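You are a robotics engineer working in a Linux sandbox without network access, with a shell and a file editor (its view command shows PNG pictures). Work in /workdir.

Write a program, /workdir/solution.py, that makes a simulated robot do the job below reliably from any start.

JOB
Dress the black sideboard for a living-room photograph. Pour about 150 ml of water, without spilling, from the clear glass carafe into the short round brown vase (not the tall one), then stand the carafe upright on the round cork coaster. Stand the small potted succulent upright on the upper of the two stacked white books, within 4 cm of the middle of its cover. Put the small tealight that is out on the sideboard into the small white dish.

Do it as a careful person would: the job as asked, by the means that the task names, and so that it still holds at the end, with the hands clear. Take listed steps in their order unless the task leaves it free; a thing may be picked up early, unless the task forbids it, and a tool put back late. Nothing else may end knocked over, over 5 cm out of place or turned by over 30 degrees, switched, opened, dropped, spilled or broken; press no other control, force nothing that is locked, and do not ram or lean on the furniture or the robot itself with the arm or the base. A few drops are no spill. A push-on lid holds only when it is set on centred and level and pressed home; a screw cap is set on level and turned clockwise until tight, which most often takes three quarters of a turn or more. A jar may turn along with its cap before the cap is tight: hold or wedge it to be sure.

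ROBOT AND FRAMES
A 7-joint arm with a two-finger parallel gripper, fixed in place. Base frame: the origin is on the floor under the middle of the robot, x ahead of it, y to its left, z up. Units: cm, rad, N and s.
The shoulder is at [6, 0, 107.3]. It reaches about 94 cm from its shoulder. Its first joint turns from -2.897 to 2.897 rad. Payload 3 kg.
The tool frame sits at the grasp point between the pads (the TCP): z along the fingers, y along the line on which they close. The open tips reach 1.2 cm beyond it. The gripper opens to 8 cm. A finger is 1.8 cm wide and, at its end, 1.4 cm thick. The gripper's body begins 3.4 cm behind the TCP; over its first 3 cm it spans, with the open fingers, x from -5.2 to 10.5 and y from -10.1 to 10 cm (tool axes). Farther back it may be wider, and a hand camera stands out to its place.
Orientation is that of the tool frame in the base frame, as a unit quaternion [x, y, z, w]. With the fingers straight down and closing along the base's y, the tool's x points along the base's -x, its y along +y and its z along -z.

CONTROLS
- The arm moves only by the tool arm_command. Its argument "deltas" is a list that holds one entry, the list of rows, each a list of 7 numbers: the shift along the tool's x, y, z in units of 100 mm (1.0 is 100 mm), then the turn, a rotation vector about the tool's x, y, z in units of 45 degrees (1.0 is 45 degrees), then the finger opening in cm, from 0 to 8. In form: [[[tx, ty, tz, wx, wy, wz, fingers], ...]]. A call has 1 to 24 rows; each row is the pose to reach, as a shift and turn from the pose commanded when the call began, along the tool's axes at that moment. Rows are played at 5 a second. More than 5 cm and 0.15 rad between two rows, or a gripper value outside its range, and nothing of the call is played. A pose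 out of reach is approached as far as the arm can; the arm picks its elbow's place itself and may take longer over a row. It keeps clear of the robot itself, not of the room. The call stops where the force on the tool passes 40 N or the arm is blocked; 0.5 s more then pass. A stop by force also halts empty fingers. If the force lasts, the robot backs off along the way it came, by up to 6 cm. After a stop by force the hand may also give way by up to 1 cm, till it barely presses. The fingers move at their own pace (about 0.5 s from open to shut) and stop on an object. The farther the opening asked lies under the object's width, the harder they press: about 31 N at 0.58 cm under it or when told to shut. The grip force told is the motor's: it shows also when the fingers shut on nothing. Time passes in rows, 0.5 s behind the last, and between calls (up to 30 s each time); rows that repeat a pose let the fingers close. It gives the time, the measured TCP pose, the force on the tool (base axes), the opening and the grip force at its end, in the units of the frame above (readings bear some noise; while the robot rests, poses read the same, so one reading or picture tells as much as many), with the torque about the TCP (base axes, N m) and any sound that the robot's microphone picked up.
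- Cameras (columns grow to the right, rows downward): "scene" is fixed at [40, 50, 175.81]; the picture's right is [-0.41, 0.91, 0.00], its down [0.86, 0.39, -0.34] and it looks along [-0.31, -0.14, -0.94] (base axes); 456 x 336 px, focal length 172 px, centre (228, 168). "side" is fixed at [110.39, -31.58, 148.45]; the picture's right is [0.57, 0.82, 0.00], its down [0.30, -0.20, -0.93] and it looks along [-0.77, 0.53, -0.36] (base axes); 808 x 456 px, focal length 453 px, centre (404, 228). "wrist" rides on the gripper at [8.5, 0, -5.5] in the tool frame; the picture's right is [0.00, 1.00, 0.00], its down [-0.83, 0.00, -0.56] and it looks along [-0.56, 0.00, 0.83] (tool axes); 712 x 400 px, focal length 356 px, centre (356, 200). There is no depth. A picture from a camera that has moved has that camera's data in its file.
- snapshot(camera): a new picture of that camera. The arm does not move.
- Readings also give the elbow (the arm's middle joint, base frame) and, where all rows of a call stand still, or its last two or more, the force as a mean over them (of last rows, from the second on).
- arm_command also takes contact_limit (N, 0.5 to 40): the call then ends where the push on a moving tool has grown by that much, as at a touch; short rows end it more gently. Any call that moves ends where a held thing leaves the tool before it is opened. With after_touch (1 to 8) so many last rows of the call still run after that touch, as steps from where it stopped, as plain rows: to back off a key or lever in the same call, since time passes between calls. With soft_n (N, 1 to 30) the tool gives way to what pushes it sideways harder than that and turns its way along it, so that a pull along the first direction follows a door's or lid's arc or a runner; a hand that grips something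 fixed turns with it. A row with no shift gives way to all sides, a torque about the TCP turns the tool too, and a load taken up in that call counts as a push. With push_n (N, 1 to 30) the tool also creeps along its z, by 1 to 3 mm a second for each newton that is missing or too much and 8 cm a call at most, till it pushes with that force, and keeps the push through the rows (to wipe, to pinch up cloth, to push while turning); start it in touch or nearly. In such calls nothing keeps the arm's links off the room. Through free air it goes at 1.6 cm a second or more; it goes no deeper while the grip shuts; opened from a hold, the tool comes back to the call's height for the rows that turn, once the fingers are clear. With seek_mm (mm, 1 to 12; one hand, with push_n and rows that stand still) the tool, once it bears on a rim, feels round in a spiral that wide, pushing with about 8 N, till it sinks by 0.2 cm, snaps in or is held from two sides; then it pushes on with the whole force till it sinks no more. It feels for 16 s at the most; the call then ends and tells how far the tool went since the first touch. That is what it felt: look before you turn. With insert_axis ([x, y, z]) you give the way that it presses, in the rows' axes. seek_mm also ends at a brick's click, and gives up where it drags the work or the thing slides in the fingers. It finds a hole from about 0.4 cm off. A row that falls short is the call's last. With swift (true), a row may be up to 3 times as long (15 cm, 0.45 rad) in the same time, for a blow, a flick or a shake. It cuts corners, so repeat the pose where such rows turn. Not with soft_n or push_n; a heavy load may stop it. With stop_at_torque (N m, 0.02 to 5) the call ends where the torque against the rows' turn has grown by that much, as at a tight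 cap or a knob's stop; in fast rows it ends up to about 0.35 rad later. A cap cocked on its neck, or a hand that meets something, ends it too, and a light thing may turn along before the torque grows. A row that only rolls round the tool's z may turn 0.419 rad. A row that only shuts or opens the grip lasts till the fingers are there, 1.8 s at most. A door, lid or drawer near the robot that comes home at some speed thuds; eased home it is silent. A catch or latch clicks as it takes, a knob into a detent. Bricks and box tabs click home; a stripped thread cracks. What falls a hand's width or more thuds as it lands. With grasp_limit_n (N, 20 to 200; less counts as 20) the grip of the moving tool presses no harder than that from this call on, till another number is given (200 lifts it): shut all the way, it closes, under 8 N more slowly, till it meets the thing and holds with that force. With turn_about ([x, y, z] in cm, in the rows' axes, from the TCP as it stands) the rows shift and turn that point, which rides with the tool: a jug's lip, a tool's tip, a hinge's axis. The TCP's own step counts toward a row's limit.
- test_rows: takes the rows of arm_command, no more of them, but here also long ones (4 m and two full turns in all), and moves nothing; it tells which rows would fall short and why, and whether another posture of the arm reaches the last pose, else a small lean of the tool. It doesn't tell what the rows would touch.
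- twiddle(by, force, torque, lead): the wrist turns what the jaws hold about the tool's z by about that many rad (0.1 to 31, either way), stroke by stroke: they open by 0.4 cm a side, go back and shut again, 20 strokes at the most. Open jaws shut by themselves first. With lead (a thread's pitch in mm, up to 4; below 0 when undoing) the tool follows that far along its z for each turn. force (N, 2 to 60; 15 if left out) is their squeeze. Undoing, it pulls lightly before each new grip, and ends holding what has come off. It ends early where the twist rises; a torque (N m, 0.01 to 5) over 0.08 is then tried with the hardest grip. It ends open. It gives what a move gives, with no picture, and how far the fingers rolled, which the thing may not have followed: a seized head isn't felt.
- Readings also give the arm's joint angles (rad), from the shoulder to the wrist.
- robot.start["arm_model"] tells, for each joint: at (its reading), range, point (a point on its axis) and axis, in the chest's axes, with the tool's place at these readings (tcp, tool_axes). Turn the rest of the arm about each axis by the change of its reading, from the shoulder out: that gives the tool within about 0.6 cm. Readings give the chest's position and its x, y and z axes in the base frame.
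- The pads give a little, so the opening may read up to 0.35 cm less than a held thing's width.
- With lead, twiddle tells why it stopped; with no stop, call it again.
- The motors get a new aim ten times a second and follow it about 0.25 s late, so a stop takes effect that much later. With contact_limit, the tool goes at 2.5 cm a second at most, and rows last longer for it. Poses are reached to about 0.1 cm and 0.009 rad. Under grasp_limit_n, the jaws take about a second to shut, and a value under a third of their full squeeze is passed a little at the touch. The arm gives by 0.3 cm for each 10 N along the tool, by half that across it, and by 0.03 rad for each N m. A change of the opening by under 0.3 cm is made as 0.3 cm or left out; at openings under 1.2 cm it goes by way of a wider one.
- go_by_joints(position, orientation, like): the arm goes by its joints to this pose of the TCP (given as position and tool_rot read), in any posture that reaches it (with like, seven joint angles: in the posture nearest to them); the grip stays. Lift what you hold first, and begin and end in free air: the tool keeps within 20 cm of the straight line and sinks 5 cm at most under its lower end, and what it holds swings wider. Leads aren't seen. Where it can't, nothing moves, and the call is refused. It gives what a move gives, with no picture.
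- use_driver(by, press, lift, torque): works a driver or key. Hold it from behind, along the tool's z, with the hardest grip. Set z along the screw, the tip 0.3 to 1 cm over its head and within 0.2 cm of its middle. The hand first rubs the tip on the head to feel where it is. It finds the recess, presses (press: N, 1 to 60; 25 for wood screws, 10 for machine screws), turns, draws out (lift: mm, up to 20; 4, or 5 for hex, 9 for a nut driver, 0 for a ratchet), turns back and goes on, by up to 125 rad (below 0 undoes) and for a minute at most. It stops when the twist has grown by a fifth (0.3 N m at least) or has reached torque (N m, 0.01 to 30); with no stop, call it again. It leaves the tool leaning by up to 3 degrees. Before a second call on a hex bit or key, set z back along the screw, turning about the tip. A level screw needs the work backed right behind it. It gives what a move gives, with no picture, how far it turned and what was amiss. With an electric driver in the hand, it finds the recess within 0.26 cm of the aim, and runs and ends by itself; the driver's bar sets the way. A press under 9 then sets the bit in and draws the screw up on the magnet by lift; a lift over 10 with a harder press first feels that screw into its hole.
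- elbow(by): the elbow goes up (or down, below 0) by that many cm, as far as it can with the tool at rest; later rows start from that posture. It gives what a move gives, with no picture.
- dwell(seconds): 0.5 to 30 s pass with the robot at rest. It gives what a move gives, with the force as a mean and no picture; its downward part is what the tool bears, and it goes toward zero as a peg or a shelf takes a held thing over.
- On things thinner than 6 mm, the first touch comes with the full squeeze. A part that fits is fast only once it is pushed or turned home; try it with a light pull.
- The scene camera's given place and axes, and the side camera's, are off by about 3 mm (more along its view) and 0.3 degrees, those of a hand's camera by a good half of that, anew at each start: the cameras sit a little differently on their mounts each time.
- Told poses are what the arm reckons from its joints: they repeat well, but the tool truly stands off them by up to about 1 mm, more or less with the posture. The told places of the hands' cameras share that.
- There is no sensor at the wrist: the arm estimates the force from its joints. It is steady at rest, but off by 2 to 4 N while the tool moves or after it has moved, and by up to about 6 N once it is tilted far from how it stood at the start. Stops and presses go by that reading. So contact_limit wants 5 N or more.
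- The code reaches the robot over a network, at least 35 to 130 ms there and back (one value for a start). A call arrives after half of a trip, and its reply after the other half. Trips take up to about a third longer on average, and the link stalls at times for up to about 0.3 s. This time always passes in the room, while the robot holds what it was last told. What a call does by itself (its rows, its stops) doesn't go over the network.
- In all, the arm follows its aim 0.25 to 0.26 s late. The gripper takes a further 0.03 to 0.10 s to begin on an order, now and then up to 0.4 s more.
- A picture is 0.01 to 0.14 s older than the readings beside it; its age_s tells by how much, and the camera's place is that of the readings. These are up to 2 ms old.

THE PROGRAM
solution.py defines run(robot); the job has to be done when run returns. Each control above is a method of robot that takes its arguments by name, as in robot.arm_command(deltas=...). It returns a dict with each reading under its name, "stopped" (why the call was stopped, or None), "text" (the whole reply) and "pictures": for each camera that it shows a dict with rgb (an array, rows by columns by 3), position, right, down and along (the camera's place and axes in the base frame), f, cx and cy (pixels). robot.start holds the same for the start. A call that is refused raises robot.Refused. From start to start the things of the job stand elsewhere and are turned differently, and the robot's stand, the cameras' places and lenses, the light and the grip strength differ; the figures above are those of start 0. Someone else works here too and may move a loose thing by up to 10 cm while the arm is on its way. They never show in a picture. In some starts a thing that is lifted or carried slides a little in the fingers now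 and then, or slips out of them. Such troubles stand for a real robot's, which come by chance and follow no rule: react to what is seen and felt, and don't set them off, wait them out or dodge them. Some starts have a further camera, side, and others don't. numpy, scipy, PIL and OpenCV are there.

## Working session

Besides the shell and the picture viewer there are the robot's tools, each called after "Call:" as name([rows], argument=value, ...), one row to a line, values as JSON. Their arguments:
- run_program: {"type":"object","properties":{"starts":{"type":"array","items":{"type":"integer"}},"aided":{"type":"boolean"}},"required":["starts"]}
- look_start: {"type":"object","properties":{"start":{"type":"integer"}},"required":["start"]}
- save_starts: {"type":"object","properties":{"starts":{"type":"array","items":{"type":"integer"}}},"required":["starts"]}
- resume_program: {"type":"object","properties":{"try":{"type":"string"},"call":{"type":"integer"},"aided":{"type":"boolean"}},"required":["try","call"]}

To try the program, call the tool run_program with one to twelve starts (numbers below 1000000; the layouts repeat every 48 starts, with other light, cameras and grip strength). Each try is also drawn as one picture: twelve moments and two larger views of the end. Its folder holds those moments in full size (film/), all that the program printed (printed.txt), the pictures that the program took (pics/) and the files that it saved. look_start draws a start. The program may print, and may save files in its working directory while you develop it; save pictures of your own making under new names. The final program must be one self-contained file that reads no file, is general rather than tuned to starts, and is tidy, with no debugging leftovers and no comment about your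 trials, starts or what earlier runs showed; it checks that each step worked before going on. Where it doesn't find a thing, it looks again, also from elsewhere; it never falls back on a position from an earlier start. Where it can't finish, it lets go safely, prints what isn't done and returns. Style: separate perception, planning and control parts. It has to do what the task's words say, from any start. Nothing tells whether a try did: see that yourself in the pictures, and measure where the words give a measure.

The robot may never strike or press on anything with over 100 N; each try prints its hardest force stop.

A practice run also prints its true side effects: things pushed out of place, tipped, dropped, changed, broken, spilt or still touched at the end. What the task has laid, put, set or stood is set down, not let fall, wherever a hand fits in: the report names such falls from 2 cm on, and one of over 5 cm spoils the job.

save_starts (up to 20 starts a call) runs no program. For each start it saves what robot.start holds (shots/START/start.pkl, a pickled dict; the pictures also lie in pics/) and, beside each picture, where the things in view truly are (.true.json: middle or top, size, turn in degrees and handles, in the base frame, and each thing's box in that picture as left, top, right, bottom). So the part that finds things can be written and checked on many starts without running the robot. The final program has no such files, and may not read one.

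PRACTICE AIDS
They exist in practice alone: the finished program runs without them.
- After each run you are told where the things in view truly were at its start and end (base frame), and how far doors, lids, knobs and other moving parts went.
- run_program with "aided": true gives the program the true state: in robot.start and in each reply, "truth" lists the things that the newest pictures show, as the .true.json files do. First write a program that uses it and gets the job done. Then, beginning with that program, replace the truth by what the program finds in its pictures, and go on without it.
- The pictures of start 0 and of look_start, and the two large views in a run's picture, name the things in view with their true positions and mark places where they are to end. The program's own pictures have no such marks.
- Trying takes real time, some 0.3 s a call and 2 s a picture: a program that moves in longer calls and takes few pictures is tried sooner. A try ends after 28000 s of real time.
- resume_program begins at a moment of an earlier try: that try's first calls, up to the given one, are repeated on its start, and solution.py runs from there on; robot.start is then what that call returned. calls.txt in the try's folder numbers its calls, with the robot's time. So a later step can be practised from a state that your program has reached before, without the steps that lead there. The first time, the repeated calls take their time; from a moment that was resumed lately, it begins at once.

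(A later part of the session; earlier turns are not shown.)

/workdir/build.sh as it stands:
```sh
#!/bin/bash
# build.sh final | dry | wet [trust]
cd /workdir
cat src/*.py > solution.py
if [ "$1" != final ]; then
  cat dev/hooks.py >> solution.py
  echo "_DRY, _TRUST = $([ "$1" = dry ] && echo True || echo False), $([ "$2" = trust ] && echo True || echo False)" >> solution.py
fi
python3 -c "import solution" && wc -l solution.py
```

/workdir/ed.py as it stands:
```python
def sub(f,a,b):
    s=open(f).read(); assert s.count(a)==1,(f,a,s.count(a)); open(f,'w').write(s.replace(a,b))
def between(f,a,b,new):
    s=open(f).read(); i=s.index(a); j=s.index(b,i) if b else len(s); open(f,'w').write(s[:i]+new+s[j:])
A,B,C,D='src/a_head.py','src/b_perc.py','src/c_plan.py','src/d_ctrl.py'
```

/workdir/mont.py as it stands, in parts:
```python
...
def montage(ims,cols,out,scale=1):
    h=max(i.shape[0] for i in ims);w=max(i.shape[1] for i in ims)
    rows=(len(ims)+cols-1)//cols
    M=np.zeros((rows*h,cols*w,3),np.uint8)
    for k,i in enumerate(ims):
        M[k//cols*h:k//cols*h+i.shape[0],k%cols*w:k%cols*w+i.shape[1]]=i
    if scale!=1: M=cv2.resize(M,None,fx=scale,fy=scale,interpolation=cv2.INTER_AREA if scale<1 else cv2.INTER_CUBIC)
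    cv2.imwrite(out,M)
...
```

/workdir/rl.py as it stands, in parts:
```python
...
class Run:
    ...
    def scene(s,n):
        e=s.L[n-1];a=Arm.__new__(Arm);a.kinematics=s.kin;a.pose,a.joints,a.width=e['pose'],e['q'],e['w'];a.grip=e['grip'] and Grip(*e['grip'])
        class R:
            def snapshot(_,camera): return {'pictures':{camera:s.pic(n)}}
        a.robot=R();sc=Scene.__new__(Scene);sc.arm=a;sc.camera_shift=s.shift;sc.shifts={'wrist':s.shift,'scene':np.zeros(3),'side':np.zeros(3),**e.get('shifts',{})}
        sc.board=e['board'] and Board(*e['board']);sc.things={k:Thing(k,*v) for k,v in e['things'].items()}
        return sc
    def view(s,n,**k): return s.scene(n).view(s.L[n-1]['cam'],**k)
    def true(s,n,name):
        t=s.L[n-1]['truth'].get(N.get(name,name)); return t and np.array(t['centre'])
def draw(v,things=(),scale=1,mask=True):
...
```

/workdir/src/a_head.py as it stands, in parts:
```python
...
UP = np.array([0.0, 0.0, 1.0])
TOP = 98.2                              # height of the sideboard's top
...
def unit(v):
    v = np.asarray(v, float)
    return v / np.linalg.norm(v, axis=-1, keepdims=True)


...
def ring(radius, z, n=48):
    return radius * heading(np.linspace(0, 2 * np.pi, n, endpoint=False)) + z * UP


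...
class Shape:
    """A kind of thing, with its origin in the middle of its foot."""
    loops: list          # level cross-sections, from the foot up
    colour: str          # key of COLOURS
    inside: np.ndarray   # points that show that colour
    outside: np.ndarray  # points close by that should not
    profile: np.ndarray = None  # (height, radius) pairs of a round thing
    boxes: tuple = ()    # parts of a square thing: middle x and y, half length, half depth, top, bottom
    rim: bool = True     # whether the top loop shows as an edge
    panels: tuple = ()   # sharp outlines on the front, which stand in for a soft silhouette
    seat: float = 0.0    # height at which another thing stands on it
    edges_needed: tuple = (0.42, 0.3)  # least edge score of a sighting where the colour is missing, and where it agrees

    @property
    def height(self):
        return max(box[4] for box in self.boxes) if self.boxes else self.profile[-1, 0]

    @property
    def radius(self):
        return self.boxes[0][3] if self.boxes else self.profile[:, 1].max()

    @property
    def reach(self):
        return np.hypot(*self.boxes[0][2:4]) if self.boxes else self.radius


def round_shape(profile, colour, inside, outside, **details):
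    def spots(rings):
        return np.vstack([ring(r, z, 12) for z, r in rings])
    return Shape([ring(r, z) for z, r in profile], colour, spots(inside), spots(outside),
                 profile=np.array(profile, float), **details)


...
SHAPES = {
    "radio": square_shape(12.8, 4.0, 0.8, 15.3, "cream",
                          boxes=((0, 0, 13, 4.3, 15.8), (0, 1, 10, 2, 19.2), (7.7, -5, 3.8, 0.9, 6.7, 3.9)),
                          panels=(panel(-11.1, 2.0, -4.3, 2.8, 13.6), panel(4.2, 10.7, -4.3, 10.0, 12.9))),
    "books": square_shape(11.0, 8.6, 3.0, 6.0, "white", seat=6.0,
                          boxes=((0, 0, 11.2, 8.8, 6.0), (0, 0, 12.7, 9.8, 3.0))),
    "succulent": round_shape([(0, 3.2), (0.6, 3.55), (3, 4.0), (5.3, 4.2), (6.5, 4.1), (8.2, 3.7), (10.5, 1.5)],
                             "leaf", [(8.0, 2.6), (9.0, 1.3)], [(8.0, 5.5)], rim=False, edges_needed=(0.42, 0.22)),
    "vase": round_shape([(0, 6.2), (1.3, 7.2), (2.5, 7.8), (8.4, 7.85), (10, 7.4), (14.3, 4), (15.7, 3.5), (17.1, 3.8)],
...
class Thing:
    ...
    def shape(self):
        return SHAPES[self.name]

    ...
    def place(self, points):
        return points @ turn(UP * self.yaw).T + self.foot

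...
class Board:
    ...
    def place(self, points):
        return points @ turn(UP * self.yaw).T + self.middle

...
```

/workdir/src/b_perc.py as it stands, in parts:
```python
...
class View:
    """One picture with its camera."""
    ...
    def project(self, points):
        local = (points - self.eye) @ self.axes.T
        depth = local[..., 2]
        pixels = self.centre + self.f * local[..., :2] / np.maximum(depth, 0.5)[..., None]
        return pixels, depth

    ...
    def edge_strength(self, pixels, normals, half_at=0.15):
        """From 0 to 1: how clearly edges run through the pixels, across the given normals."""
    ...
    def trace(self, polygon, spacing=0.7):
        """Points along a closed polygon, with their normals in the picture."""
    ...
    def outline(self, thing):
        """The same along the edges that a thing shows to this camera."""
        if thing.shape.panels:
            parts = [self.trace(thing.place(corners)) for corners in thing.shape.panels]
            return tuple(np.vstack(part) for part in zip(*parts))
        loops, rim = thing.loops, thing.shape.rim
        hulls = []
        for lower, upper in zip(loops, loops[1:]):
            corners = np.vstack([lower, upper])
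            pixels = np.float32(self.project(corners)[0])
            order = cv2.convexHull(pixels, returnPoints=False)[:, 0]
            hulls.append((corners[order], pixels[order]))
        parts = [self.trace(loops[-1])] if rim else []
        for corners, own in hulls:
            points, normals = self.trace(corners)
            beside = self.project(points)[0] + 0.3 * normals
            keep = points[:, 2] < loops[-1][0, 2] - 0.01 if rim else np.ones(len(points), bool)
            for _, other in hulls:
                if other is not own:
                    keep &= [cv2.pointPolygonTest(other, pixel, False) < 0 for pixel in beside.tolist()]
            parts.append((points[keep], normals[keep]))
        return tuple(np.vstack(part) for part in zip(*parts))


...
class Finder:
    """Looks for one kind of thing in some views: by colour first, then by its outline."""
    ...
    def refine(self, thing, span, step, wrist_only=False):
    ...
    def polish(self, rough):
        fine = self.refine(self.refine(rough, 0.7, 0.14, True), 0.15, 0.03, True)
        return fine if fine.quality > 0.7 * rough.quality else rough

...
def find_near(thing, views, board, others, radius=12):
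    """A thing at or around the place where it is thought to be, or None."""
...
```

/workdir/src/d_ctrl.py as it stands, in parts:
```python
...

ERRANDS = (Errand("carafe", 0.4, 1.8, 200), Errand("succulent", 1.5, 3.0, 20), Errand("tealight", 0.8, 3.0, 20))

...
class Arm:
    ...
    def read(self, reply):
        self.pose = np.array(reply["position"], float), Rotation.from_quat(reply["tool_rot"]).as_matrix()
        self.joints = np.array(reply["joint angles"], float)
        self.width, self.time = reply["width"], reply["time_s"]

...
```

```bash
cd /workdir && grep -n "180s took" -B6 -A50 runs/016_start61/printed.txt | cut -c1-170 | head -75; grep -h "seen tall\|seen radio" runs/016_start*/printed.txt | cut -c1-100; for s in 61 79 80 81 82 83; do sed -n '1,/> take/p' runs/016_start$s/printed.txt | grep "seen\|> seek" | sed -n '/> seek/,$p' | awk '{printf "%s %s; ", $2, $3}'; echo; done
```

```text
189-   pic 71 wrist
190-   pic 72 scene
191-  seen tealight [ 43.67 -21.16  98.2 ] 0 q0.64 err [0.17 0.14]
192-173s > close_on
193-   t 177.2 [ 43.68 -21.2   99.69] F [-0.7, 0.1, 1.0] w 5.64 0.1 q [-0.23 -0.25 -0.28  2.55 -0.09  0.84 -1.49] 
194-   t 179.6 [ 43.67 -21.2   99.69] F [-0.7, 0.07, 1.02] w 3.72 21.0 q [-0.23 -0.25 -0.28  2.55 -0.09  0.84 -1.49] 
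195:180s took w3.72
196-180s > put
197-180s > carry
198-   t 182.3 [ 43.6  -21.19 110.11] F [-0.4, 0.4, -0.7] w 2.35 0.0 q [-0.23 -0.39 -0.26  2.39 -0.11  1.13 -1.47] stopped in row 10: the held thing left the tool; the co
199-   t 183.4 [ 43.61 -21.19 110.11] F [-0.14, 0.04, -0.28] w 0.0 18.2 q [-0.23 -0.39 -0.26  2.39 -0.11  1.13 -1.47] 
200-183s ! carry: the tealight slipped out of the fingers
201-Setback: the tealight slipped out of the fingers.
202-   t 185.0 [ 43.6  -21.19 110.13] F [-0.03, -0.07, -0.18] w 4.22 0.0 q [-0.23 -0.39 -0.26  2.39 -0.11  1.13 -1.47] 
203-185s > seek
204-185s > look_at
205-   t 186.6 [ 39.33 -26.36 123.09] F [-1.3, 0.4, 0.6] w 4.22 0.1 q [-0.51 -0.41 -0.07  2.09 -0.18  1.49 -1.44] 
206-   pic 73 wrist
207-   pic 74 scene
208-   pic 75 wrist
209-  seen tealight [ 43.65 -21.38  98.2 ] 0 q0.79 err [0.15 0.02]
210-187s > take
211-   t 190.7 [ 43.66 -21.42 116.75] F [-1.4, -0.2, 1.5] w 4.22 0.2 q [-0.86 -0.42  0.29  2.23  0.12  1.31 -1.25] 
212-   pic 76 wrist
213-   pic 77 scene
214-   t 193.2 [ 43.65 -21.41 116.75] F [-1.32, -0.3, 1.42] w 5.62 0.0 q [-0.86 -0.42  0.29  2.24  0.12  1.31 -1.25] 
215-   pic 78 wrist
216-   pic 79 scene
217-  seen tealight [ 43.62 -21.38  98.2 ] 0 q0.79 err [0.12 0.02]
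218-   t 196.5 [ 43.63 -21.3  105.69] F [0.0, 0.5, 0.4] w 5.62 0.1 q [-0.83 -0.35  0.3   2.46  0.12  1.02 -1.23] 
219-   pic 80 wrist
220-   pic 81 scene
221-  seen tealight [ 43.71 -21.29  98.2 ] 0 q0.73 err [0.21 0.11]
222-   t 199.8 [ 43.74 -21.3  102.79] F [0.0, 0.3, 1.0] w 5.62 0.1 q [-0.82 -0.3   0.3   2.5   0.11  0.93 -1.23] 
223-   pic 82 wrist
224-   pic 83 scene
225-  seen tealight [ 43.71 -21.29  98.2 ] 0 q0.63 err [0.21 0.11]
226-200s > close_on
227-   t 203.4 [ 43.74 -21.37  99.74] F [0.8, -0.6, 0.1] w 5.62 0.1 q [-0.81 -0.25  0.3   2.54  0.11  0.84 -1.22] 
228-   t 205.8 [ 43.74 -21.37  99.75] F [0.73, -0.56, 0.13] w 3.72 20.8 q [-0.81 -0.25  0.3   2.54  0.11  0.84 -1.23] 
229-206s took w3.72
230-206s > put
231-206s > carry
232-   t 207.8 [ 43.71 -21.25 105.64] F [0.0, 0.4, -0.3] w 2.83 0.1 q [-0.85 -0.35  0.32  2.46  0.12  1.01 -1.24] stopped in row 7: the held thing left the tool; the comm
233-   t 208.9 [ 43.7  -21.22 105.66] F [0.4, 0.61, -0.04] w 0.12 0.1 q [-0.85 -0.35  0.32  2.46  0.12  1.01 -1.24] 
234-209s ! carry: the tealight slipped out of the fingers
235-Setback: the tealight slipped out of the fingers.
236-   t 210.5 [ 43.7  -21.21 105.66] F [0.41, 0.64, -0.06] w 4.2 0.0 q [-0.85 -0.35  0.32  2.46  0.12  1.01 -1.24] 
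237-210s > seek
238-210s > look_at
239-   t 212.2 [ 39.39 -26.47 123.1 ] F [-0.2, -0.3, 0.0] w 4.2 0.0 q [-0.68 -0.41  0.06  2.09 -0.13  1.47 -1.49] 
240-   pic 84 wrist
241-   pic 85 scene
242-   pic 86 wrist
243-  seen tealight [ 43.7  -21.39  98.2 ] 0 q0.79 err [0.1  0.01]
244-212s > take
245-   t 216.0 [ 43.72 -21.35 116.71] F [0.3, -0.1, 1.3] w 4.2 0.2 q [-0.78 -0.41  0.22  2.23  0.09  1.31 -1.43] 
--
298-   t 263.4 [ 34.98   7.54 148.25] F [0.7, 0.6, -0.3] w 4.73 0.0 q [ 0.24 -0.41  0.01  1.35  0.    2.2  -0.01] 
299-   pic 107 wrist
300-   pic 108 scene
301-   pic 109 wrist
302-   pic 110 scene
303-Done, with about 150 ml poured.
304:                                                                                                                                                                      
  seen radio [ 64.22 -32.12  98.2 ] -89 q0.78 err None
  seen tall vase [55.01 81.15 98.2 ] 0 q0.35 err None
  seen tall vase [56.04 82.65 98.2 ] 0 q0.47 err [ 0.04 -0.25]
  seen radio [82.73  8.47 98.2 ] -45 q0.82 err None
  seen tall vase [-4.38 83.84 98.2 ] 0 q0.48 err None
  seen tall vase [-4.46 83.92 98.2 ] 0 q0.49 err [0.24 0.02]
  seen radio [ 64.35 -34.69  98.2 ] -90 q0.81 err None
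  seen tall vase [56.17 80.55 98.2 ] 0 q0.51 err None
  seen tall vase [55.81 80.01 98.2 ] 0 q0.42 err [-0.19 -0.29]
  seen radio [ 63.99 -54.48  98.2 ] -90 q0.78 err None
  seen tall vase [55.91 59.74 98.2 ] 0 q0.54 err None
  seen tall vase [55.94 59.95 98.2 ] 0 q0.53 err [-0.06 -0.15]
  seen radio [88.72  7.88 98.2 ] -47 q0.79 err None
  seen tall vase [ 1.94 84.13 98.2 ] 0 q0.50 err None
  seen radio [ 63.87 -56.59  98.2 ] -91 q0.76 err None
  seen tall vase [55.88 58.6  98.2 ] 0 q0.50 err None
> seek; tall vase; 
> seek; tall vase; > seek; coaster [44.49; 
> seek; tall vase; 
> seek; tall vase; 
> seek; coaster [59.29; 
> seek; coaster [72.56; 
```

View /workdir/runs/016_start61/film.png

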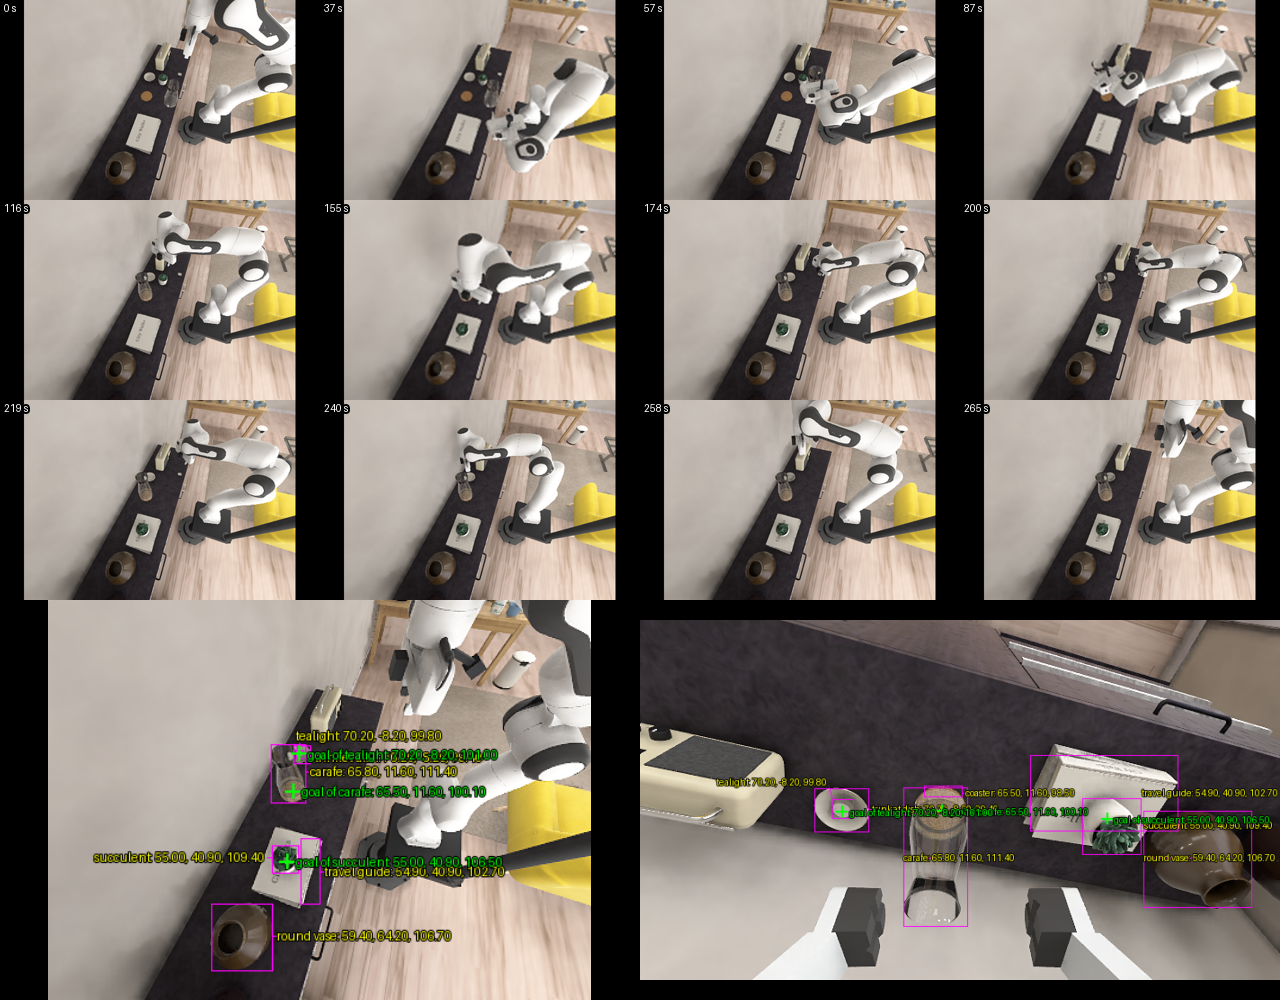

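```bash
cd /workdir && export OMP_NUM_THREADS=1 OPENBLAS_NUM_THREADS=1; cat > t27.py <<'E'
from rl import *
ims=[]
for d,n in (('016_start61',62),('016_start82',61)):
    r=Run(d); v=r.view(n); sc=r.scene(n); g=sc.things['succulent']
    f=find_near(g,[v],sc.board,sc.standing,18); t=replace(g,foot=np.r_[r.true(n,'succulent')[:2],g.foot[2]])
    print(g.foot,f.foot,t.foot,f.quality)
    for x in (t,f):
        c=v.project(t.foot+5*UP)[0]
        im=cv2.copyMakeBorder(draw(v,[x],3),300,300,300,300,0); x,y=np.int32(c*3+300)
        ims.append(im[y-250:y+250,x-250:x+250])
montage(ims,4,'v/a.jpg',.8)
E
python3 t27.py
```

```text
[ 55.02  40.54 104.2 ] [ 54.96  39.2  104.2 ] [ 55.   40.9 104.2] 0.3132883397460751
[ 30.74  53.8  104.2 ] [ 32.02  53.03 104.2 ] [ 30.8  53.9 104.2] 0.33990915656831483
```

View /workdir/v/a.jpg

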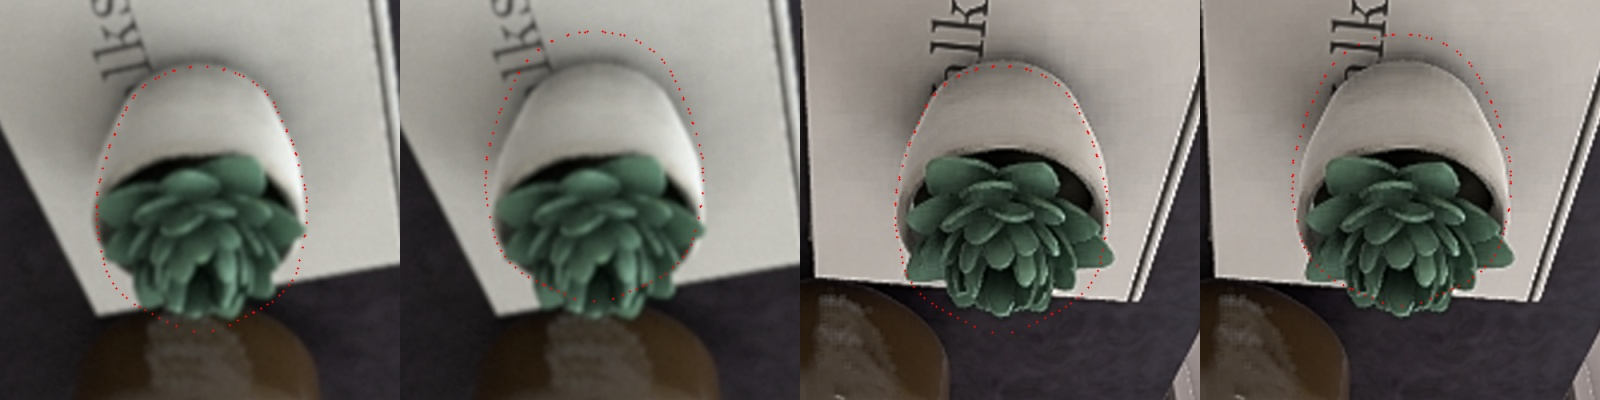

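```bash
cd /workdir && export OMP_NUM_THREADS=1 OPENBLAS_NUM_THREADS=1; cat > t28.py <<'E'
from rl import *
import rl
cases=[]
for d in sorted(glob.glob('runs/01[456]_start*')):
    r=Run(d); L=open(d+'/printed.txt').read().split('\n'); n=0
    for l in L:
        if l.startswith('   pic') and 'wrist' in l: n=int(l.split()[1])
        if l.startswith('  seen succulent') and n>5:
            sc=r.scene(n); tr=r.true(n,'succulent')
            cases.append((r.view(n),sc,Thing('succulent',np.r_[tr[:2],104.2 if tr[2]>106 else TOP])))
print(len(cases))
old=View.outline
def test(label,prof,rim):
    SHAPES['succulent']=round_shape(prof,"leaf", [(8.0, 2.6), (9.0, 1.3)], [(8.0, 5.5)], rim=False, edges_needed=(0.42, 0.22))
    def outline(s,t):
        p,n=old(s,t)
        if rim and t.name=='succulent':
            a,b=s.trace(t.place(ring(rim[1],rim[0])),rim[2]); k=(a-t.foot)[:,:2]@unit((s.eye-t.foot)[:2])>1
            p,n=np.vstack([p,a[k]]),np.vstack([n,b[k]])
        return p,n
    View.outline=outline
    E=[]
    for v,sc,t in cases:
        F=Finder('succulent',[v],sc.standing); f=F.polish(F.refine(t,2.3,.21)); u=unit((t.foot-v.eye)[:2]); e=(f.foot-t.foot)[:2]
        E.append((t.foot[2]>100,e@u,e@[-u[1],u[0]],f.quality))
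    E=np.array(E)
    for k in (0,1):
        X=E[E[:,0]==k][:,1:]; print(label,'book' if k else 'top ',len(X),'mean',X.mean(0),'sd',X.std(0),'max',np.hypot(X[:,0],X[:,1]).max().round(2),'minq',X[:,2].min().round(2))
P0=[(0, 3.2), (0.6, 3.55), (3, 4.0), (5.3, 4.2), (6.5, 4.1), (8.2, 3.7), (10.5, 1.5)]
P1=[(0, 3.2), (0.6, 3.55), (3, 4.0), (5.3, 4.2), (6.5, 4.1), (8.2, 3.1), (10.5, 1.2)]
best=[]
for z in np.arange(5.6,7.1,.2):
    for rr in np.arange(3.4,4.2,.1):
        s=[]
        for v,sc,t in cases:
            a,b=v.trace(t.place(ring(rr,z)),.3); k=(a-t.foot)[:,:2]@unit((v.eye-t.foot)[:2])>1
            s.append(v.edge_strength(v.project(a[k])[0],b[k]).mean())
        best.append((np.mean(s),z,rr))
best.sort(reverse=True);print(np.array(best[:5]))
rim=best[0][1:]
test('now',P0,None);test('slim',P1,None);test('rim',P0,(*rim,.7));test('both',P1,(*rim,.7));test('both2',P1,(*rim,.4))
E
python3 t28.py
```

```text
98
[[0.63 6.6  3.9 ]
 [0.63 7.   4.  ]
 [0.63 6.8  4.  ]
 [0.63 6.8  3.9 ]
 [0.62 6.4  3.8 ]]
now top  74 mean [-0.13 -0.    0.53] sd [0.15 0.08 0.05] max 0.47 minq 0.43
now book 24 mean [-0.64 -0.11  0.37] sd [0.54 0.26 0.08] max 2.04 minq 0.25
slim top  74 mean [-0.1  -0.01  0.6 ] sd [0.14 0.08 0.06] max 0.37 minq 0.47
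slim book 24 mean [-0.32 -0.27  0.4 ] sd [0.51 0.68 0.08] max 3.3 minq 0.26
rim top  74 mean [-0.11 -0.    0.54] sd [0.14 0.08 0.04] max 0.47 minq 0.45
rim book 24 mean [-0.17 -0.01  0.4 ] sd [0.22 0.13 0.07] max 0.76 minq 0.3
both top  74 mean [-0.08 -0.01  0.59] sd [0.14 0.08 0.05] max 0.37 minq 0.47
both book 24 mean [-0.12  0.01  0.44] sd [0.25 0.09 0.07] max 0.59 minq 0.32
both2 top  74 mean [-0.08 -0.01  0.59] sd [0.14 0.08 0.05] max 0.34 minq 0.46
both2 book 24 mean [-0.09  0.01  0.48] sd [0.2  0.09 0.05] max 0.37 minq 0.39
```

```bash
cd /workdir && export OMP_NUM_THREADS=1 OPENBLAS_NUM_THREADS=1; python3 - <<'E'
from ed import *
sub(A,'''    panels: tuple = ()   # sharp''','''    brim: tuple = ()     # radius and height of a ring whose near side shows as an edge
    panels: tuple = ()   # sharp''')
sub(A,'''(6.5, 4.1), (8.2, 3.7), (10.5, 1.5)],
                             "leaf", [(8.0, 2.6), (9.0, 1.3)], [(8.0, 5.5)], rim=False, edges_needed=(0.42, 0.22)),''','''(6.5, 4.1), (8.2, 3.1), (10.5, 1.2)],
                             "leaf", [(8.0, 2.6), (9.0, 1.3)], [(8.0, 5.5)], rim=False, brim=(3.9, 6.6),
                             edges_needed=(0.45, 0.26)),''')
sub(B,'''        for corners, own in hulls:
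            points, normals = self.trace(corners)''','''        if thing.shape.brim:
            points, normals = self.trace(thing.place(ring(*thing.shape.brim)), 0.4)
            near = (points - thing.foot)[:, :2] @ unit((self.eye - thing.foot)[:2]) > 1
            parts.append((points[near], normals[near]))
        for corners, own in hulls:
            points, normals = self.trace(corners)''')
E
cat lv.py; cat level.py; cat tw2.py; ./build.sh wet
```

```text
# waterline before/after for wet runs
from rl import *
def level(v,th,half=50):
    a=bearing(v.eye-th.foot)+np.radians(np.arange(-half,half,.5));z=np.arange(9,-1,-1/40)
    q=v.project(th.foot+5.4*heading(a)+z[:,None,None]*UP)[0].astype(np.float32)
    im=cv2.remap(np.ascontiguousarray(v.rgb[...,::-1]),q[...,0],q[...,1],cv2.INTER_CUBIC)
    g=np.median(np.gradient(cv2.GaussianBlur(im.astype(np.float32).mean(2),(0,0),2),axis=0),1)
    pk=[(round(float(z[k]),2),round(float(g[k]),1)) for k in range(1,len(z)-1) if abs(g[k])>.25 and abs(g[k])>=max(abs(g[k-1]),abs(g[k+1])) and z[k]>1]
    im=np.uint8(np.clip((im-np.percentile(im,2))*255./(np.percentile(im,98)-np.percentile(im,2)+1),0,255))
    for h in range(9): cv2.putText(im,f'-{h}',(0,(9-h)*40+4),0,.4,(0,0,255))
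    return im,pk
ims=[]
for d in sys.argv[1:]:
    r=Run(d);held=[n for n,e in enumerate(r.L,1) if e['grip'] and e['grip'][0]=='carafe'];c=[[],[]]
    for n,e in enumerate(r.L,1):
        if e['cam']!='wrist' or held[0]<=n<=held[-1]: continue
        aft=n>held[-1];sc=r.scene(len(r.L) if aft else held[0]-1);t=sc.things['carafe'];v=r.view(n)
        f=Finder('carafe',[v],r.scene(n).standing if aft else sc.standing)
        if v.lookup(t.foot+ring(5.4,4),f.hidden[0])[2].mean()>.9:
            el=np.degrees(np.arcsin(unit(v.eye-t.foot-4*UP)[2]));c[aft].append((el+.3*np.linalg.norm(v.eye-t.foot),n,v,f,t,el))
    for cc in c:
        for _,n,v,f,t,el in sorted(cc,key=lambda x:x[0])[:int(os.environ.get('K',2))]:
            im,pk=level(v,f.polish(f.refine(t,1.2,.15)));cv2.putText(im,f'{r.start}:{n}',(60,15),0,.5,(0,255,0));ims.append(im);print(r.start,n,f'el{el:.0f} d{np.linalg.norm(v.eye-t.foot):.0f}',pk)
montage(ims,8,'v/a.jpg',1)
from tplan import *
def level(p,sh,c,z0=TOP,half=50):
    v=View(p,sh,8.);t=Finder('carafe',[v],[]);th=t.refine(t.refine(Thing('carafe',np.r_[c[:2],z0]),1.6,.1),.15,.03)
    a=bearing(v.eye-th.foot)+np.radians(np.arange(-half,half,.5));z=np.arange(9,-1,-1/40)
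    q=v.project(th.foot+5.4*heading(a)+z[:,None,None]*UP)[0].astype(np.float32)
    im=cv2.remap(np.ascontiguousarray(v.rgb[...,::-1]),q[...,0],q[...,1],cv2.INTER_CUBIC)
    g=np.median(np.gradient(cv2.GaussianBlur(im.astype(np.float32).mean(2),(0,0),2),axis=0),1)
    pk=[(round(float(z[k]),2),round(float(g[k]),1)) for k in range(1,len(z)-1) if abs(g[k])>.25 and abs(g[k])>=max(abs(g[k-1]),abs(g[k+1]))]
    im=np.uint8(np.clip((im-np.percentile(im,2))*255./(np.percentile(im,98)-np.percentile(im,2)),0,255))
    for h in range(9): cv2.putText(im,f'-{h}',(0,(9-h)*40+4),0,.4,(0,0,255))
    return im,pk
if __name__=='__main__':
    ims=[]
    for r,items in (('008_start25',(('003',[43.1,-.4]),('085',[42.7,-.6]))),('008_start73',(('003',[43.1,0]),('086',[43.2,1.1])))):
        sh=wrist_camera_shift(pic(f'runs/{r}/pics/000_wrist.png'))
        for n,c in items:
            im,pk=level(pic(f'runs/{r}/pics/{n}_wrist.png'),sh,np.array(c));ims.append(im);print(r,n,pk)
    montage(ims,4,'v/a.jpg',1.3)
# supports: false alarms over whole runs, detection during put
from rl import *
rng=np.random.default_rng(0)
for d in sorted(sum([glob.glob(f'runs/{a}') for a in sys.argv[1:]],[])):
    r=Run(d);o={k:'' for k in GOES_ON.values()}
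    for n,e in enumerate(r.L[:80],1):
        if e['cam']=='scene' and e['board'] and r.L[n-2]['cam']=='wrist':
            sc=r.scene(n);V=[r.view(n-1),r.view(n)]
            for t in sc.standing:
                m=t.name in o and find_moved(t,V,sc.board,sc.standing)
                if m: f=Finder(t.name,V,sc.standing);print('FALSE',r.start,n,t.name,m.foot-t.foot,f'new q{m.quality:.2f} c{f.colouring(m):.2f} vis {f.visibility(t):.2f} {f.visibility(m):.2f}')
            if e['grip'] and (n>22):
                t=sc.things[GOES_ON[e['grip'][0]]];k=0
                for _ in range(3):
                    b=replace(t,foot=t.foot+rng.uniform(4,10)*heading(rng.uniform(0,7)));m=find_moved(b,V,sc.board,sc.standing);k+=bool(m and np.linalg.norm(m.foot-t.foot)<1.5)
                o[t.name]+=str(k)
    print(r.start,o,flush=True)
1830 solution.py
```

Call:
run_program(starts=[98,99,100,102,103,105,107,109], aided=true)

```text
start 98: the program ran to its end; ended at 304 s after 248 calls; force stops 0; side effects: none; picture: runs/017_start98/film.png
truly, at the start (base frame, cm): carafe middle [37.5, 35.1, 110.8], turned 166.0 degrees; round vase middle [14.9, 82.5, 106.7], turned 147.0 degrees; coaster middle [53.8, 53.5, 98.5], turned -96.0 degrees; succulent middle [52.7, 26.2, 103.4], turned -164.0 degrees; travel guide middle [29.4, 64.7, 102.7], turned -41.0 degrees; tealight middle [79.3, 15.3, 99.0], turned -162.0 degrees; trinket dish middle [65.5, 45.0, 99.4], turned -140.0 degrees
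truly, at the end (base frame, cm): carafe middle [53.5, 53.5, 111.4], turned 172.0 degrees; round vase middle [14.9, 82.5, 106.7], turned 147.0 degrees; coaster middle [53.8, 53.5, 98.5], turned -96.0 degrees; succulent middle [29.3, 64.9, 109.4], turned -138.0 degrees; travel guide middle [29.4, 64.7, 102.7], turned -41.0 degrees; tealight middle [65.8, 44.9, 99.8], turned -122.0 degrees; trinket dish middle [65.6, 44.9, 99.4], turned -140.0 degrees
truly, parts that move: radio volume knob turns from 0 (shut) to 270 (open) degrees: 0 at the start, 0 to 0 on the way, 0 at the end; radio tuning knob turns from 0 (shut) to 270 (open) degrees: 0 at the start, 0 to 0 on the way, 0 at the end; travel guide cover turns from 0 (shut) to 178 (open) degrees: -0 at the start, -0 to -0 on the way, -0 at the end; gardening book cover turns from 0 (shut) to 178 (open) degrees: -0 at the start, -0 to -0 on the way, -0 at the end; top drawer slides from 0 (shut) to 300 (open) mm: 0 at the start, 0 to 0 on the way, 0 at the end
                                                                                                                                                                                                                                                                                                                                                                                                                                                                                                                                                                                                                                                                                                                                                                                                                                                                                                                                                                                                                                                                                                                                                                                                                                                                                                                                                                                                                          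                                                                                                                                                                                                                                                                                                                                                                                                                                                                                                                                                                                                                                                                                                                                                                                                                                                                                                                                                                                                                                                                               51s go refused; 70s took w7.16; 163s poured 153; 225s took w7.71; 273s took w3.71 END 302s

start 99: the program ran to its end; ended at 370 s after 293 calls; force stops 0; side effects: none; picture: runs/017_start99/film.png
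truly, at the start (base frame, cm): carafe middle [30.8, 46.4, 110.8], turned 55.0 degrees; round vase middle [3.1, 79.8, 106.7], turned -35.0 degrees; coaster middle [53.0, 53.1, 98.5], turned 2.0 degrees; succulent middle [41.9, 27.2, 103.4], turned -153.0 degrees; travel guide middle [19.9, 64.7, 102.7], turned -41.0 degrees; tealight middle [63.6, 4.4, 99.0], turned -121.0 degrees; trinket dish middle [67.3, 40.1, 99.4], turned -101.0 degrees
truly, at the end (base frame, cm): carafe middle [53.0, 52.7, 111.4], turned 55.0 degrees; round vase middle [3.1, 79.8, 106.7], turned -35.0 degrees; coaster middle [53.0, 53.1, 98.5], turned 2.0 degrees; succulent middle [19.9, 64.6, 109.4], turned -112.0 degrees; travel guide middle [19.9, 64.7, 102.7], turned -41.0 degrees; tealight middle [67.2, 40.0, 99.8], turned -99.0 degrees; trinket dish middle [67.3, 40.1, 99.4], turned -101.0 degrees
truly, parts that move: travel guide cover turns from 0 (shut) to 178 (open) degrees: -0 at the start, -0 to -0 on the way, -0 at the end; gardening book cover turns from 0 (shut) to 178 (open) degrees: -0 at the start, -0 to -0 on the way, -0 at the end; top drawer slides from 0 (shut) to 300 (open) mm: 0 at the start, 0 to 0 on the way, 0 at the end; radio volume knob turns from 0 (shut) to 270 (open) degrees: 0 at the start, 0 to 0 on the way, 0 at the end; radio tuning knob turns from 0 (shut) to 270 (open) degrees: 0 at the start, 0 to 0 on the way, 0 at the end
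                                                                                                                                                                                                                                                                                                                                                                                                                                                                                                                                                                                                                                                                                                                                                                                                                                                                                                                                                                                                                                                                                                                                                                                                                                                                                                                                                                                                                                                                                                                                                                                                                                                                                                                                                                                                                                                                                                                                                                                                                                                                                                                                                   24s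 go refused; 24s go refused; 24s go refused; 24s go refused; 24s go refused; 49s ! take: there is no free way to the carafe; 87s took w7.1; 182s poured 150; 226s TRUE succulent [41.9, 27.2, 103.4]->[48.5, 33.7, 103.4]; 226s ! take: the succulent is not where it was; 247s took w7.72; 300s took w3.72; 307s ! carry: the tealight slipped out of the fingers; 311s ! look_at: the tealight moved; 330s took w3.69; 362s go off END 369s

start 100: the program ran to its end; ended at 271 s after 219 calls; force stops 0; side effects: none; picture: runs/017_start100/film.png
truly, at the start (base frame, cm): carafe middle [35.8, 28.8, 110.8], turned -133.0 degrees; round vase middle [24.1, 78.4, 106.7], turned 47.0 degrees; coaster middle [51.2, 43.7, 98.5], turned -23.0 degrees; succulent middle [51.2, 18.2, 103.4], turned 57.0 degrees; travel guide middle [26.8, 50.7, 102.7], turned -41.0 degrees; tealight middle [72.5, 2.0, 99.0], turned -153.0 degrees; trinket dish middle [64.6, 8.6, 99.4], turned -129.0 degrees
truly, at the end (base frame, cm): carafe middle [50.9, 43.4, 111.4], turned -120.0 degrees; round vase middle [24.1, 78.4, 106.7], turned 47.0 degrees; coaster middle [51.2, 43.7, 98.5], turned -23.0 degrees; succulent middle [26.8, 50.9, 109.4], turned 74.0 degrees; travel guide middle [26.8, 50.7, 102.7], turned -41.0 degrees; tealight middle [64.6, 8.7, 99.8], turned -147.0 degrees; trinket dish middle [64.6, 8.6, 99.4], turned -129.0 degrees
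truly, parts that move: travel guide cover turns from 0 (shut) to 178 (open) degrees: -0 at the start, -0 to -0 on the way, -0 at the end; gardening book cover turns from 0 (shut) to 178 (open) degrees: -0 at the start, -0 to -0 on the way, -0 at the end; radio volume knob turns from 0 (shut) to 270 (open) degrees: 0 at the start, 0 to 0 on the way, 0 at the end; radio tuning knob turns from 0 (shut) to 270 (open) degrees: 0 at the start, 0 to 0 on the way, 0 at the end
                                                                                                                                                                                                                                                                                                                                                                                                                                                                                                                                                                                                                                                                                                                                                                                                                                                                                                                                                                                                                                                                                                                                                                                                                                                                                                                                                                                                                                                                                                                                                                                                                                                                                                                                                                                                                                                                                                                                                                                                     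                                                                                                                                                                                                                                                                                                                                                                                                                                                                                          44s took w6.97; 126s poured 158; 158s go off; 179s took w7.72; 233s took w3.69; 258s go off END 269s

start 102: the program ran to its end; ended at 295 s after 239 calls; force stops 0; side effects: none; picture: runs/017_start102/film.png
truly, at the start (base frame, cm): carafe middle [45.3, 3.2, 110.8], turned -102.0 degrees; round vase middle [53.8, 59.4, 106.7], turned -104.0 degrees; coaster middle [63.6, 10.2, 98.5], turned 94.0 degrees; succulent middle [45.7, -11.1, 103.4], turned -21.0 degrees; travel guide middle [58.7, 35.0, 102.7], turned -86.0 degrees; tealight middle [53.6, -25.0, 99.0], turned -149.0 degrees; trinket dish middle [71.8, -4.9, 99.4], turned 118.0 degrees
truly, at the end (base frame, cm): carafe middle [63.7, 10.0, 111.4], turned -46.0 degrees; round vase middle [53.8, 59.4, 106.7], turned -104.0 degrees; coaster middle [63.6, 10.2, 98.5], turned 94.0 degrees; succulent middle [58.6, 34.9, 109.4], turned -32.0 degrees; travel guide middle [58.7, 35.0, 102.7], turned -86.0 degrees; tealight middle [71.7, -5.0, 99.8], turned -156.0 degrees; trinket dish middle [71.8, -4.9, 99.4], turned 118.0 degrees
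truly, parts that move: travel guide cover turns from 0 (shut) to 178 (open) degrees: -0 at the start, -0 to -0 on the way, -0 at the end; gardening book cover turns from 0 (shut) to 178 (open) degrees: -0 at the start, -0 to -0 on the way, -0 at the end; top drawer slides from 0 (shut) to 300 (open) mm: 0 at the start, 0 to 0 on the way, 0 at the end; radio volume knob turns from 0 (shut) to 270 (open) degrees: 0 at the start, 0 to 0 on the way, 0 at the end; radio tuning knob turns from 0 (shut) to 270 (open) degrees: 0 at the start, 0 to 0 on the way, 0 at the end
                                                                                                                                                                                                                                                                                                                                                                                                                                                                                                                                                                                                                                                                                                                                                                                                                                                                                                                                                                                                                                                                                                                                                                                                                                                                                                                                                                                                                                                                                                                                                                                                                                                                                                                                                                                                                                                                                                  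                                                                                                                                                                                                                                                                                                                                                                                                                                                                                                                                                                                                                       60s took w6.94; 146s poured 152; 207s took w7.72; 255s took w3.73 END 293s

start 103: the program ran to its end; ended at 272 s after 230 calls; force stops 0; side effects: none; picture: runs/017_start103/film.png
truly, at the start (base frame, cm): carafe middle [34.6, 32.6, 110.8], turned 151.0 degrees; round vase middle [13.7, 76.1, 106.7], turned -43.0 degrees; coaster middle [47.9, 44.1, 98.5], turned 61.0 degrees; succulent middle [46.5, 19.2, 103.4], turned 81.0 degrees; travel guide middle [23.2, 54.4, 102.7], turned -41.0 degrees; tealight middle [67.0, 1.8, 99.0], turned 132.0 degrees; trinket dish middle [60.1, 28.8, 99.4], turned -162.0 degrees
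truly, at the end (base frame, cm): carafe middle [48.1, 44.1, 111.4], turned -175.0 degrees; round vase middle [13.7, 76.1, 106.7], turned -43.0 degrees; coaster middle [47.9, 44.1, 98.5], turned 61.0 degrees; succulent middle [23.0, 54.4, 109.4], turned 98.0 degrees; travel guide middle [23.2, 54.4, 102.7], turned -41.0 degrees; tealight middle [60.2, 28.9, 99.8], turned 159.0 degrees; trinket dish middle [60.1, 28.8, 99.4], turned -162.0 degrees
truly, parts that move: travel guide cover turns from 0 (shut) to 178 (open) degrees: -0 at the start, -0 to -0 on the way, -0 at the end; gardening book cover turns from 0 (shut) to 178 (open) degrees: -0 at the start, -0 to -0 on the way, -0 at the end; top drawer slides from 0 (shut) to 300 (open) mm: 0 at the start, 0 to 0 on the way, 0 at the end; radio volume knob turns from 0 (shut) to 270 (open) degrees: 0 at the start, 0 to 0 on the way, 0 at the end; radio tuning knob turns from 0 (shut) to 270 (open) degrees: 0 at the start, 0 to 0 on the way, 0 at the end
                                                                                                                                                                                                                                                                                                                                                                                                                                                                                                                                                                                                                                                                                                                                                                                                                                                                                                                                                                                                                                                                                                                                                                                                                                                                                                                                                                                                                             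                                                                                                                                                                                                                                                                                                                                                                                                                                                                                                                                                                                                                                                                                                                                                                                                                                                                                                                                                                                                                                                                                37s go off; 63s took w6.97; 146s poured 152; 200s took w7.72; 246s took w3.71 END 271s

start 105: the program ran to its end; ended at 286 s after 235 calls; force stops 0; side effects: none; picture: runs/017_start105/film.png
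truly, at the start (base frame, cm): carafe middle [47.0, 30.1, 110.8], turned -135.0 degrees; round vase middle [14.7, 81.2, 106.7], turned 139.0 degrees; coaster middle [55.3, 43.3, 98.5], turned 12.0 degrees; succulent middle [57.4, 20.1, 103.4], turned -166.0 degrees; travel guide middle [20.1, 50.4, 102.7], turned -41.0 degrees; tealight middle [65.3, 7.1, 99.0], turned 139.0 degrees; trinket dish middle [69.7, 28.2, 99.4], turned 25.0 degrees; travel guide cover middle [20.4, 50.6, 104.0], turned to -0.0 degrees (shut 0.0, open 178.0)
truly, at the end (base frame, cm): carafe middle [55.3, 43.2, 111.4], turned -76.0 degrees; round vase middle [14.7, 81.2, 106.7], turned 139.0 degrees; coaster middle [55.3, 43.3, 98.5], turned 12.0 degrees; succulent middle [20.2, 50.3, 109.4], turned -113.0 degrees; travel guide middle [20.1, 50.4, 102.7], turned -41.0 degrees; tealight middle [69.6, 28.1, 99.8], turned 96.0 degrees; trinket dish middle [69.7, 28.2, 99.4], turned 25.0 degrees
truly, parts that move: travel guide cover turns from 0 (shut) to 178 (open) degrees: -0 at the start, -0 to -0 on the way, -0 at the end; gardening book cover turns from 0 (shut) to 178 (open) degrees: -0 at the start, -0 to -0 on the way, -0 at the end; top drawer slides from 0 (shut) to 300 (open) mm: 0 at the start, 0 to 0 on the way, 0 at the end; radio volume knob turns from 0 (shut) to 270 (open) degrees: 0 at the start, 0 to 0 on the way, 0 at the end; radio tuning knob turns from 0 (shut) to 270 (open) degrees: 0 at the start, 0 to 0 on the way, 0 at the end
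                                                                                                                                                                                                                                                                                                                                                                                                                                                                                                                                                                                                                                                                                                                                                                                                                                                                                                                                                                                                                                                                                                                                                                                                                                                                                                                                                                                                                                                                                                                                                                                                                                                                                                                                                                                                                                                                                                                                                                                                                                                                                                                                                                                                                                                                                                                                                                                                                                                                                                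                          52s took w7.08; 146s poured 151; 205s took w7.73; 252s took w3.7 END 285s

start 107: the program ran to its end; ended at 284 s after 233 calls; force stops 0; side effects: none; picture: runs/017_start107/film.png
truly, at the start (base frame, cm): carafe middle [29.4, 32.0, 110.8], turned -130.0 degrees; round vase middle [-0.5, 79.0, 106.7], turned -46.0 degrees; coaster middle [39.9, 49.2, 98.5], turned 45.0 degrees; succulent middle [38.9, 18.7, 103.4], turned -151.0 degrees; travel guide middle [12.9, 57.6, 102.7], turned -41.0 degrees; tealight middle [51.5, 2.8, 99.0], turned -45.0 degrees; trinket dish middle [49.9, 38.9, 99.4], turned 92.0 degrees
truly, at the end (base frame, cm): carafe middle [40.0, 49.2, 111.4], turned -69.0 degrees; round vase middle [-0.5, 79.0, 106.7], turned -46.0 degrees; coaster middle [39.8, 49.2, 98.5], turned 45.0 degrees; succulent middle [12.9, 57.6, 109.4], turned -142.0 degrees; travel guide middle [12.9, 57.6, 102.7], turned -41.0 degrees; tealight middle [50.1, 38.8, 99.8], turned 9.0 degrees; trinket dish middle [49.9, 38.9, 99.4], turned 92.0 degrees
truly, parts that move: travel guide cover turns from 0 (shut) to 178 (open) degrees: -0 at the start, -0 to -0 on the way, -0 at the end; gardening book cover turns from 0 (shut) to 178 (open) degrees: -0 at the start, -0 to -0 on the way, -0 at the end; top drawer slides from 0 (shut) to 300 (open) mm: 0 at the start, 0 to 0 on the way, 0 at the end; radio volume knob turns from 0 (shut) to 270 (open) degrees: 0 at the start, 0 to 0 on the way, 0 at the end; radio tuning knob turns from 0 (shut) to 270 (open) degrees: 0 at the start, 0 to 0 on the way, 0 at the end
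                                                                                                                                                                                                                                                                                                                                                                                                                                                                                                                                                                                                                                                                                                                                                                                                                                                                                                                                                                                                                                                                                                                                                                                                                                                                                                                                                                                                                                                                                                                                                                                                                                                                                                                                                                                                                                                                                                                                                                                                                                                                                                                                                                                                                                                                                                                                                                                                                                                                                               5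7s took w7.08; 141s poured 151; 173s go off; 197s took w7.72; 242s took w3.71; 268s go off END 283s

start 109: the program ran to its end; ended at 305 s after 248 calls; force stops 0; side effects: none; picture: runs/017_start109/film.png
truly, at the start (base frame, cm): carafe middle [44.0, 10.5, 110.8], turned -122.0 degrees; round vase middle [59.4, 64.2, 106.7], turned 96.0 degrees; coaster middle [65.5, 11.6, 98.5], turned -109.0 degrees; succulent middle [56.7, -7.5, 103.4], turned -1.0 degrees; travel guide middle [54.9, 40.9, 102.7], turned -86.0 degrees; tealight middle [43.5, -21.3, 99.0], turned 22.0 degrees; trinket dish middle [70.2, -8.2, 99.4], turned 37.0 degrees
truly, at the end (base frame, cm): carafe middle [65.3, 11.5, 111.4], turned -86.0 degrees; round vase middle [59.4, 64.2, 106.7], turned 95.0 degrees; coaster middle [65.5, 11.6, 98.5], turned -109.0 degrees; succulent middle [54.9, 40.5, 109.4], turned 17.0 degrees; travel guide middle [54.9, 40.9, 102.7], turned -86.0 degrees; tealight middle [70.1, -8.1, 99.8], turned 0.0 degrees; trinket dish middle [70.2, -8.2, 99.4], turned 37.0 degrees
truly, parts that move: travel guide cover turns from 0 (shut) to 178 (open) degrees: -0 at the start, -0 to -0 on the way, -0 at the end; gardening book cover turns from 0 (shut) to 178 (open) degrees: -0 at the start, -0 to -0 on the way, -0 at the end; top drawer slides from 0 (shut) to 300 (open) mm: 0 at the start, 0 to 0 on the way, 0 at the end
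                                                                                                                                                                                                                                                                                                                                                                                                                                                                                                                                                                                                                                                                                                                                                                                                                                                                                                                                                                                                                                                                                                                                                                                                                                                                                                                                                                                                                                                                                                                                                                                                                                                                                                                                                                                                                                                                                                                                                                                                                                                                                                                                                                                                                                                                                                                                                                                                                                                                                                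  21s go off; 24s go off; 55s took w7.1; 161s poured 151; 219s took w7.71; 269s took w3.71 END 304s
```

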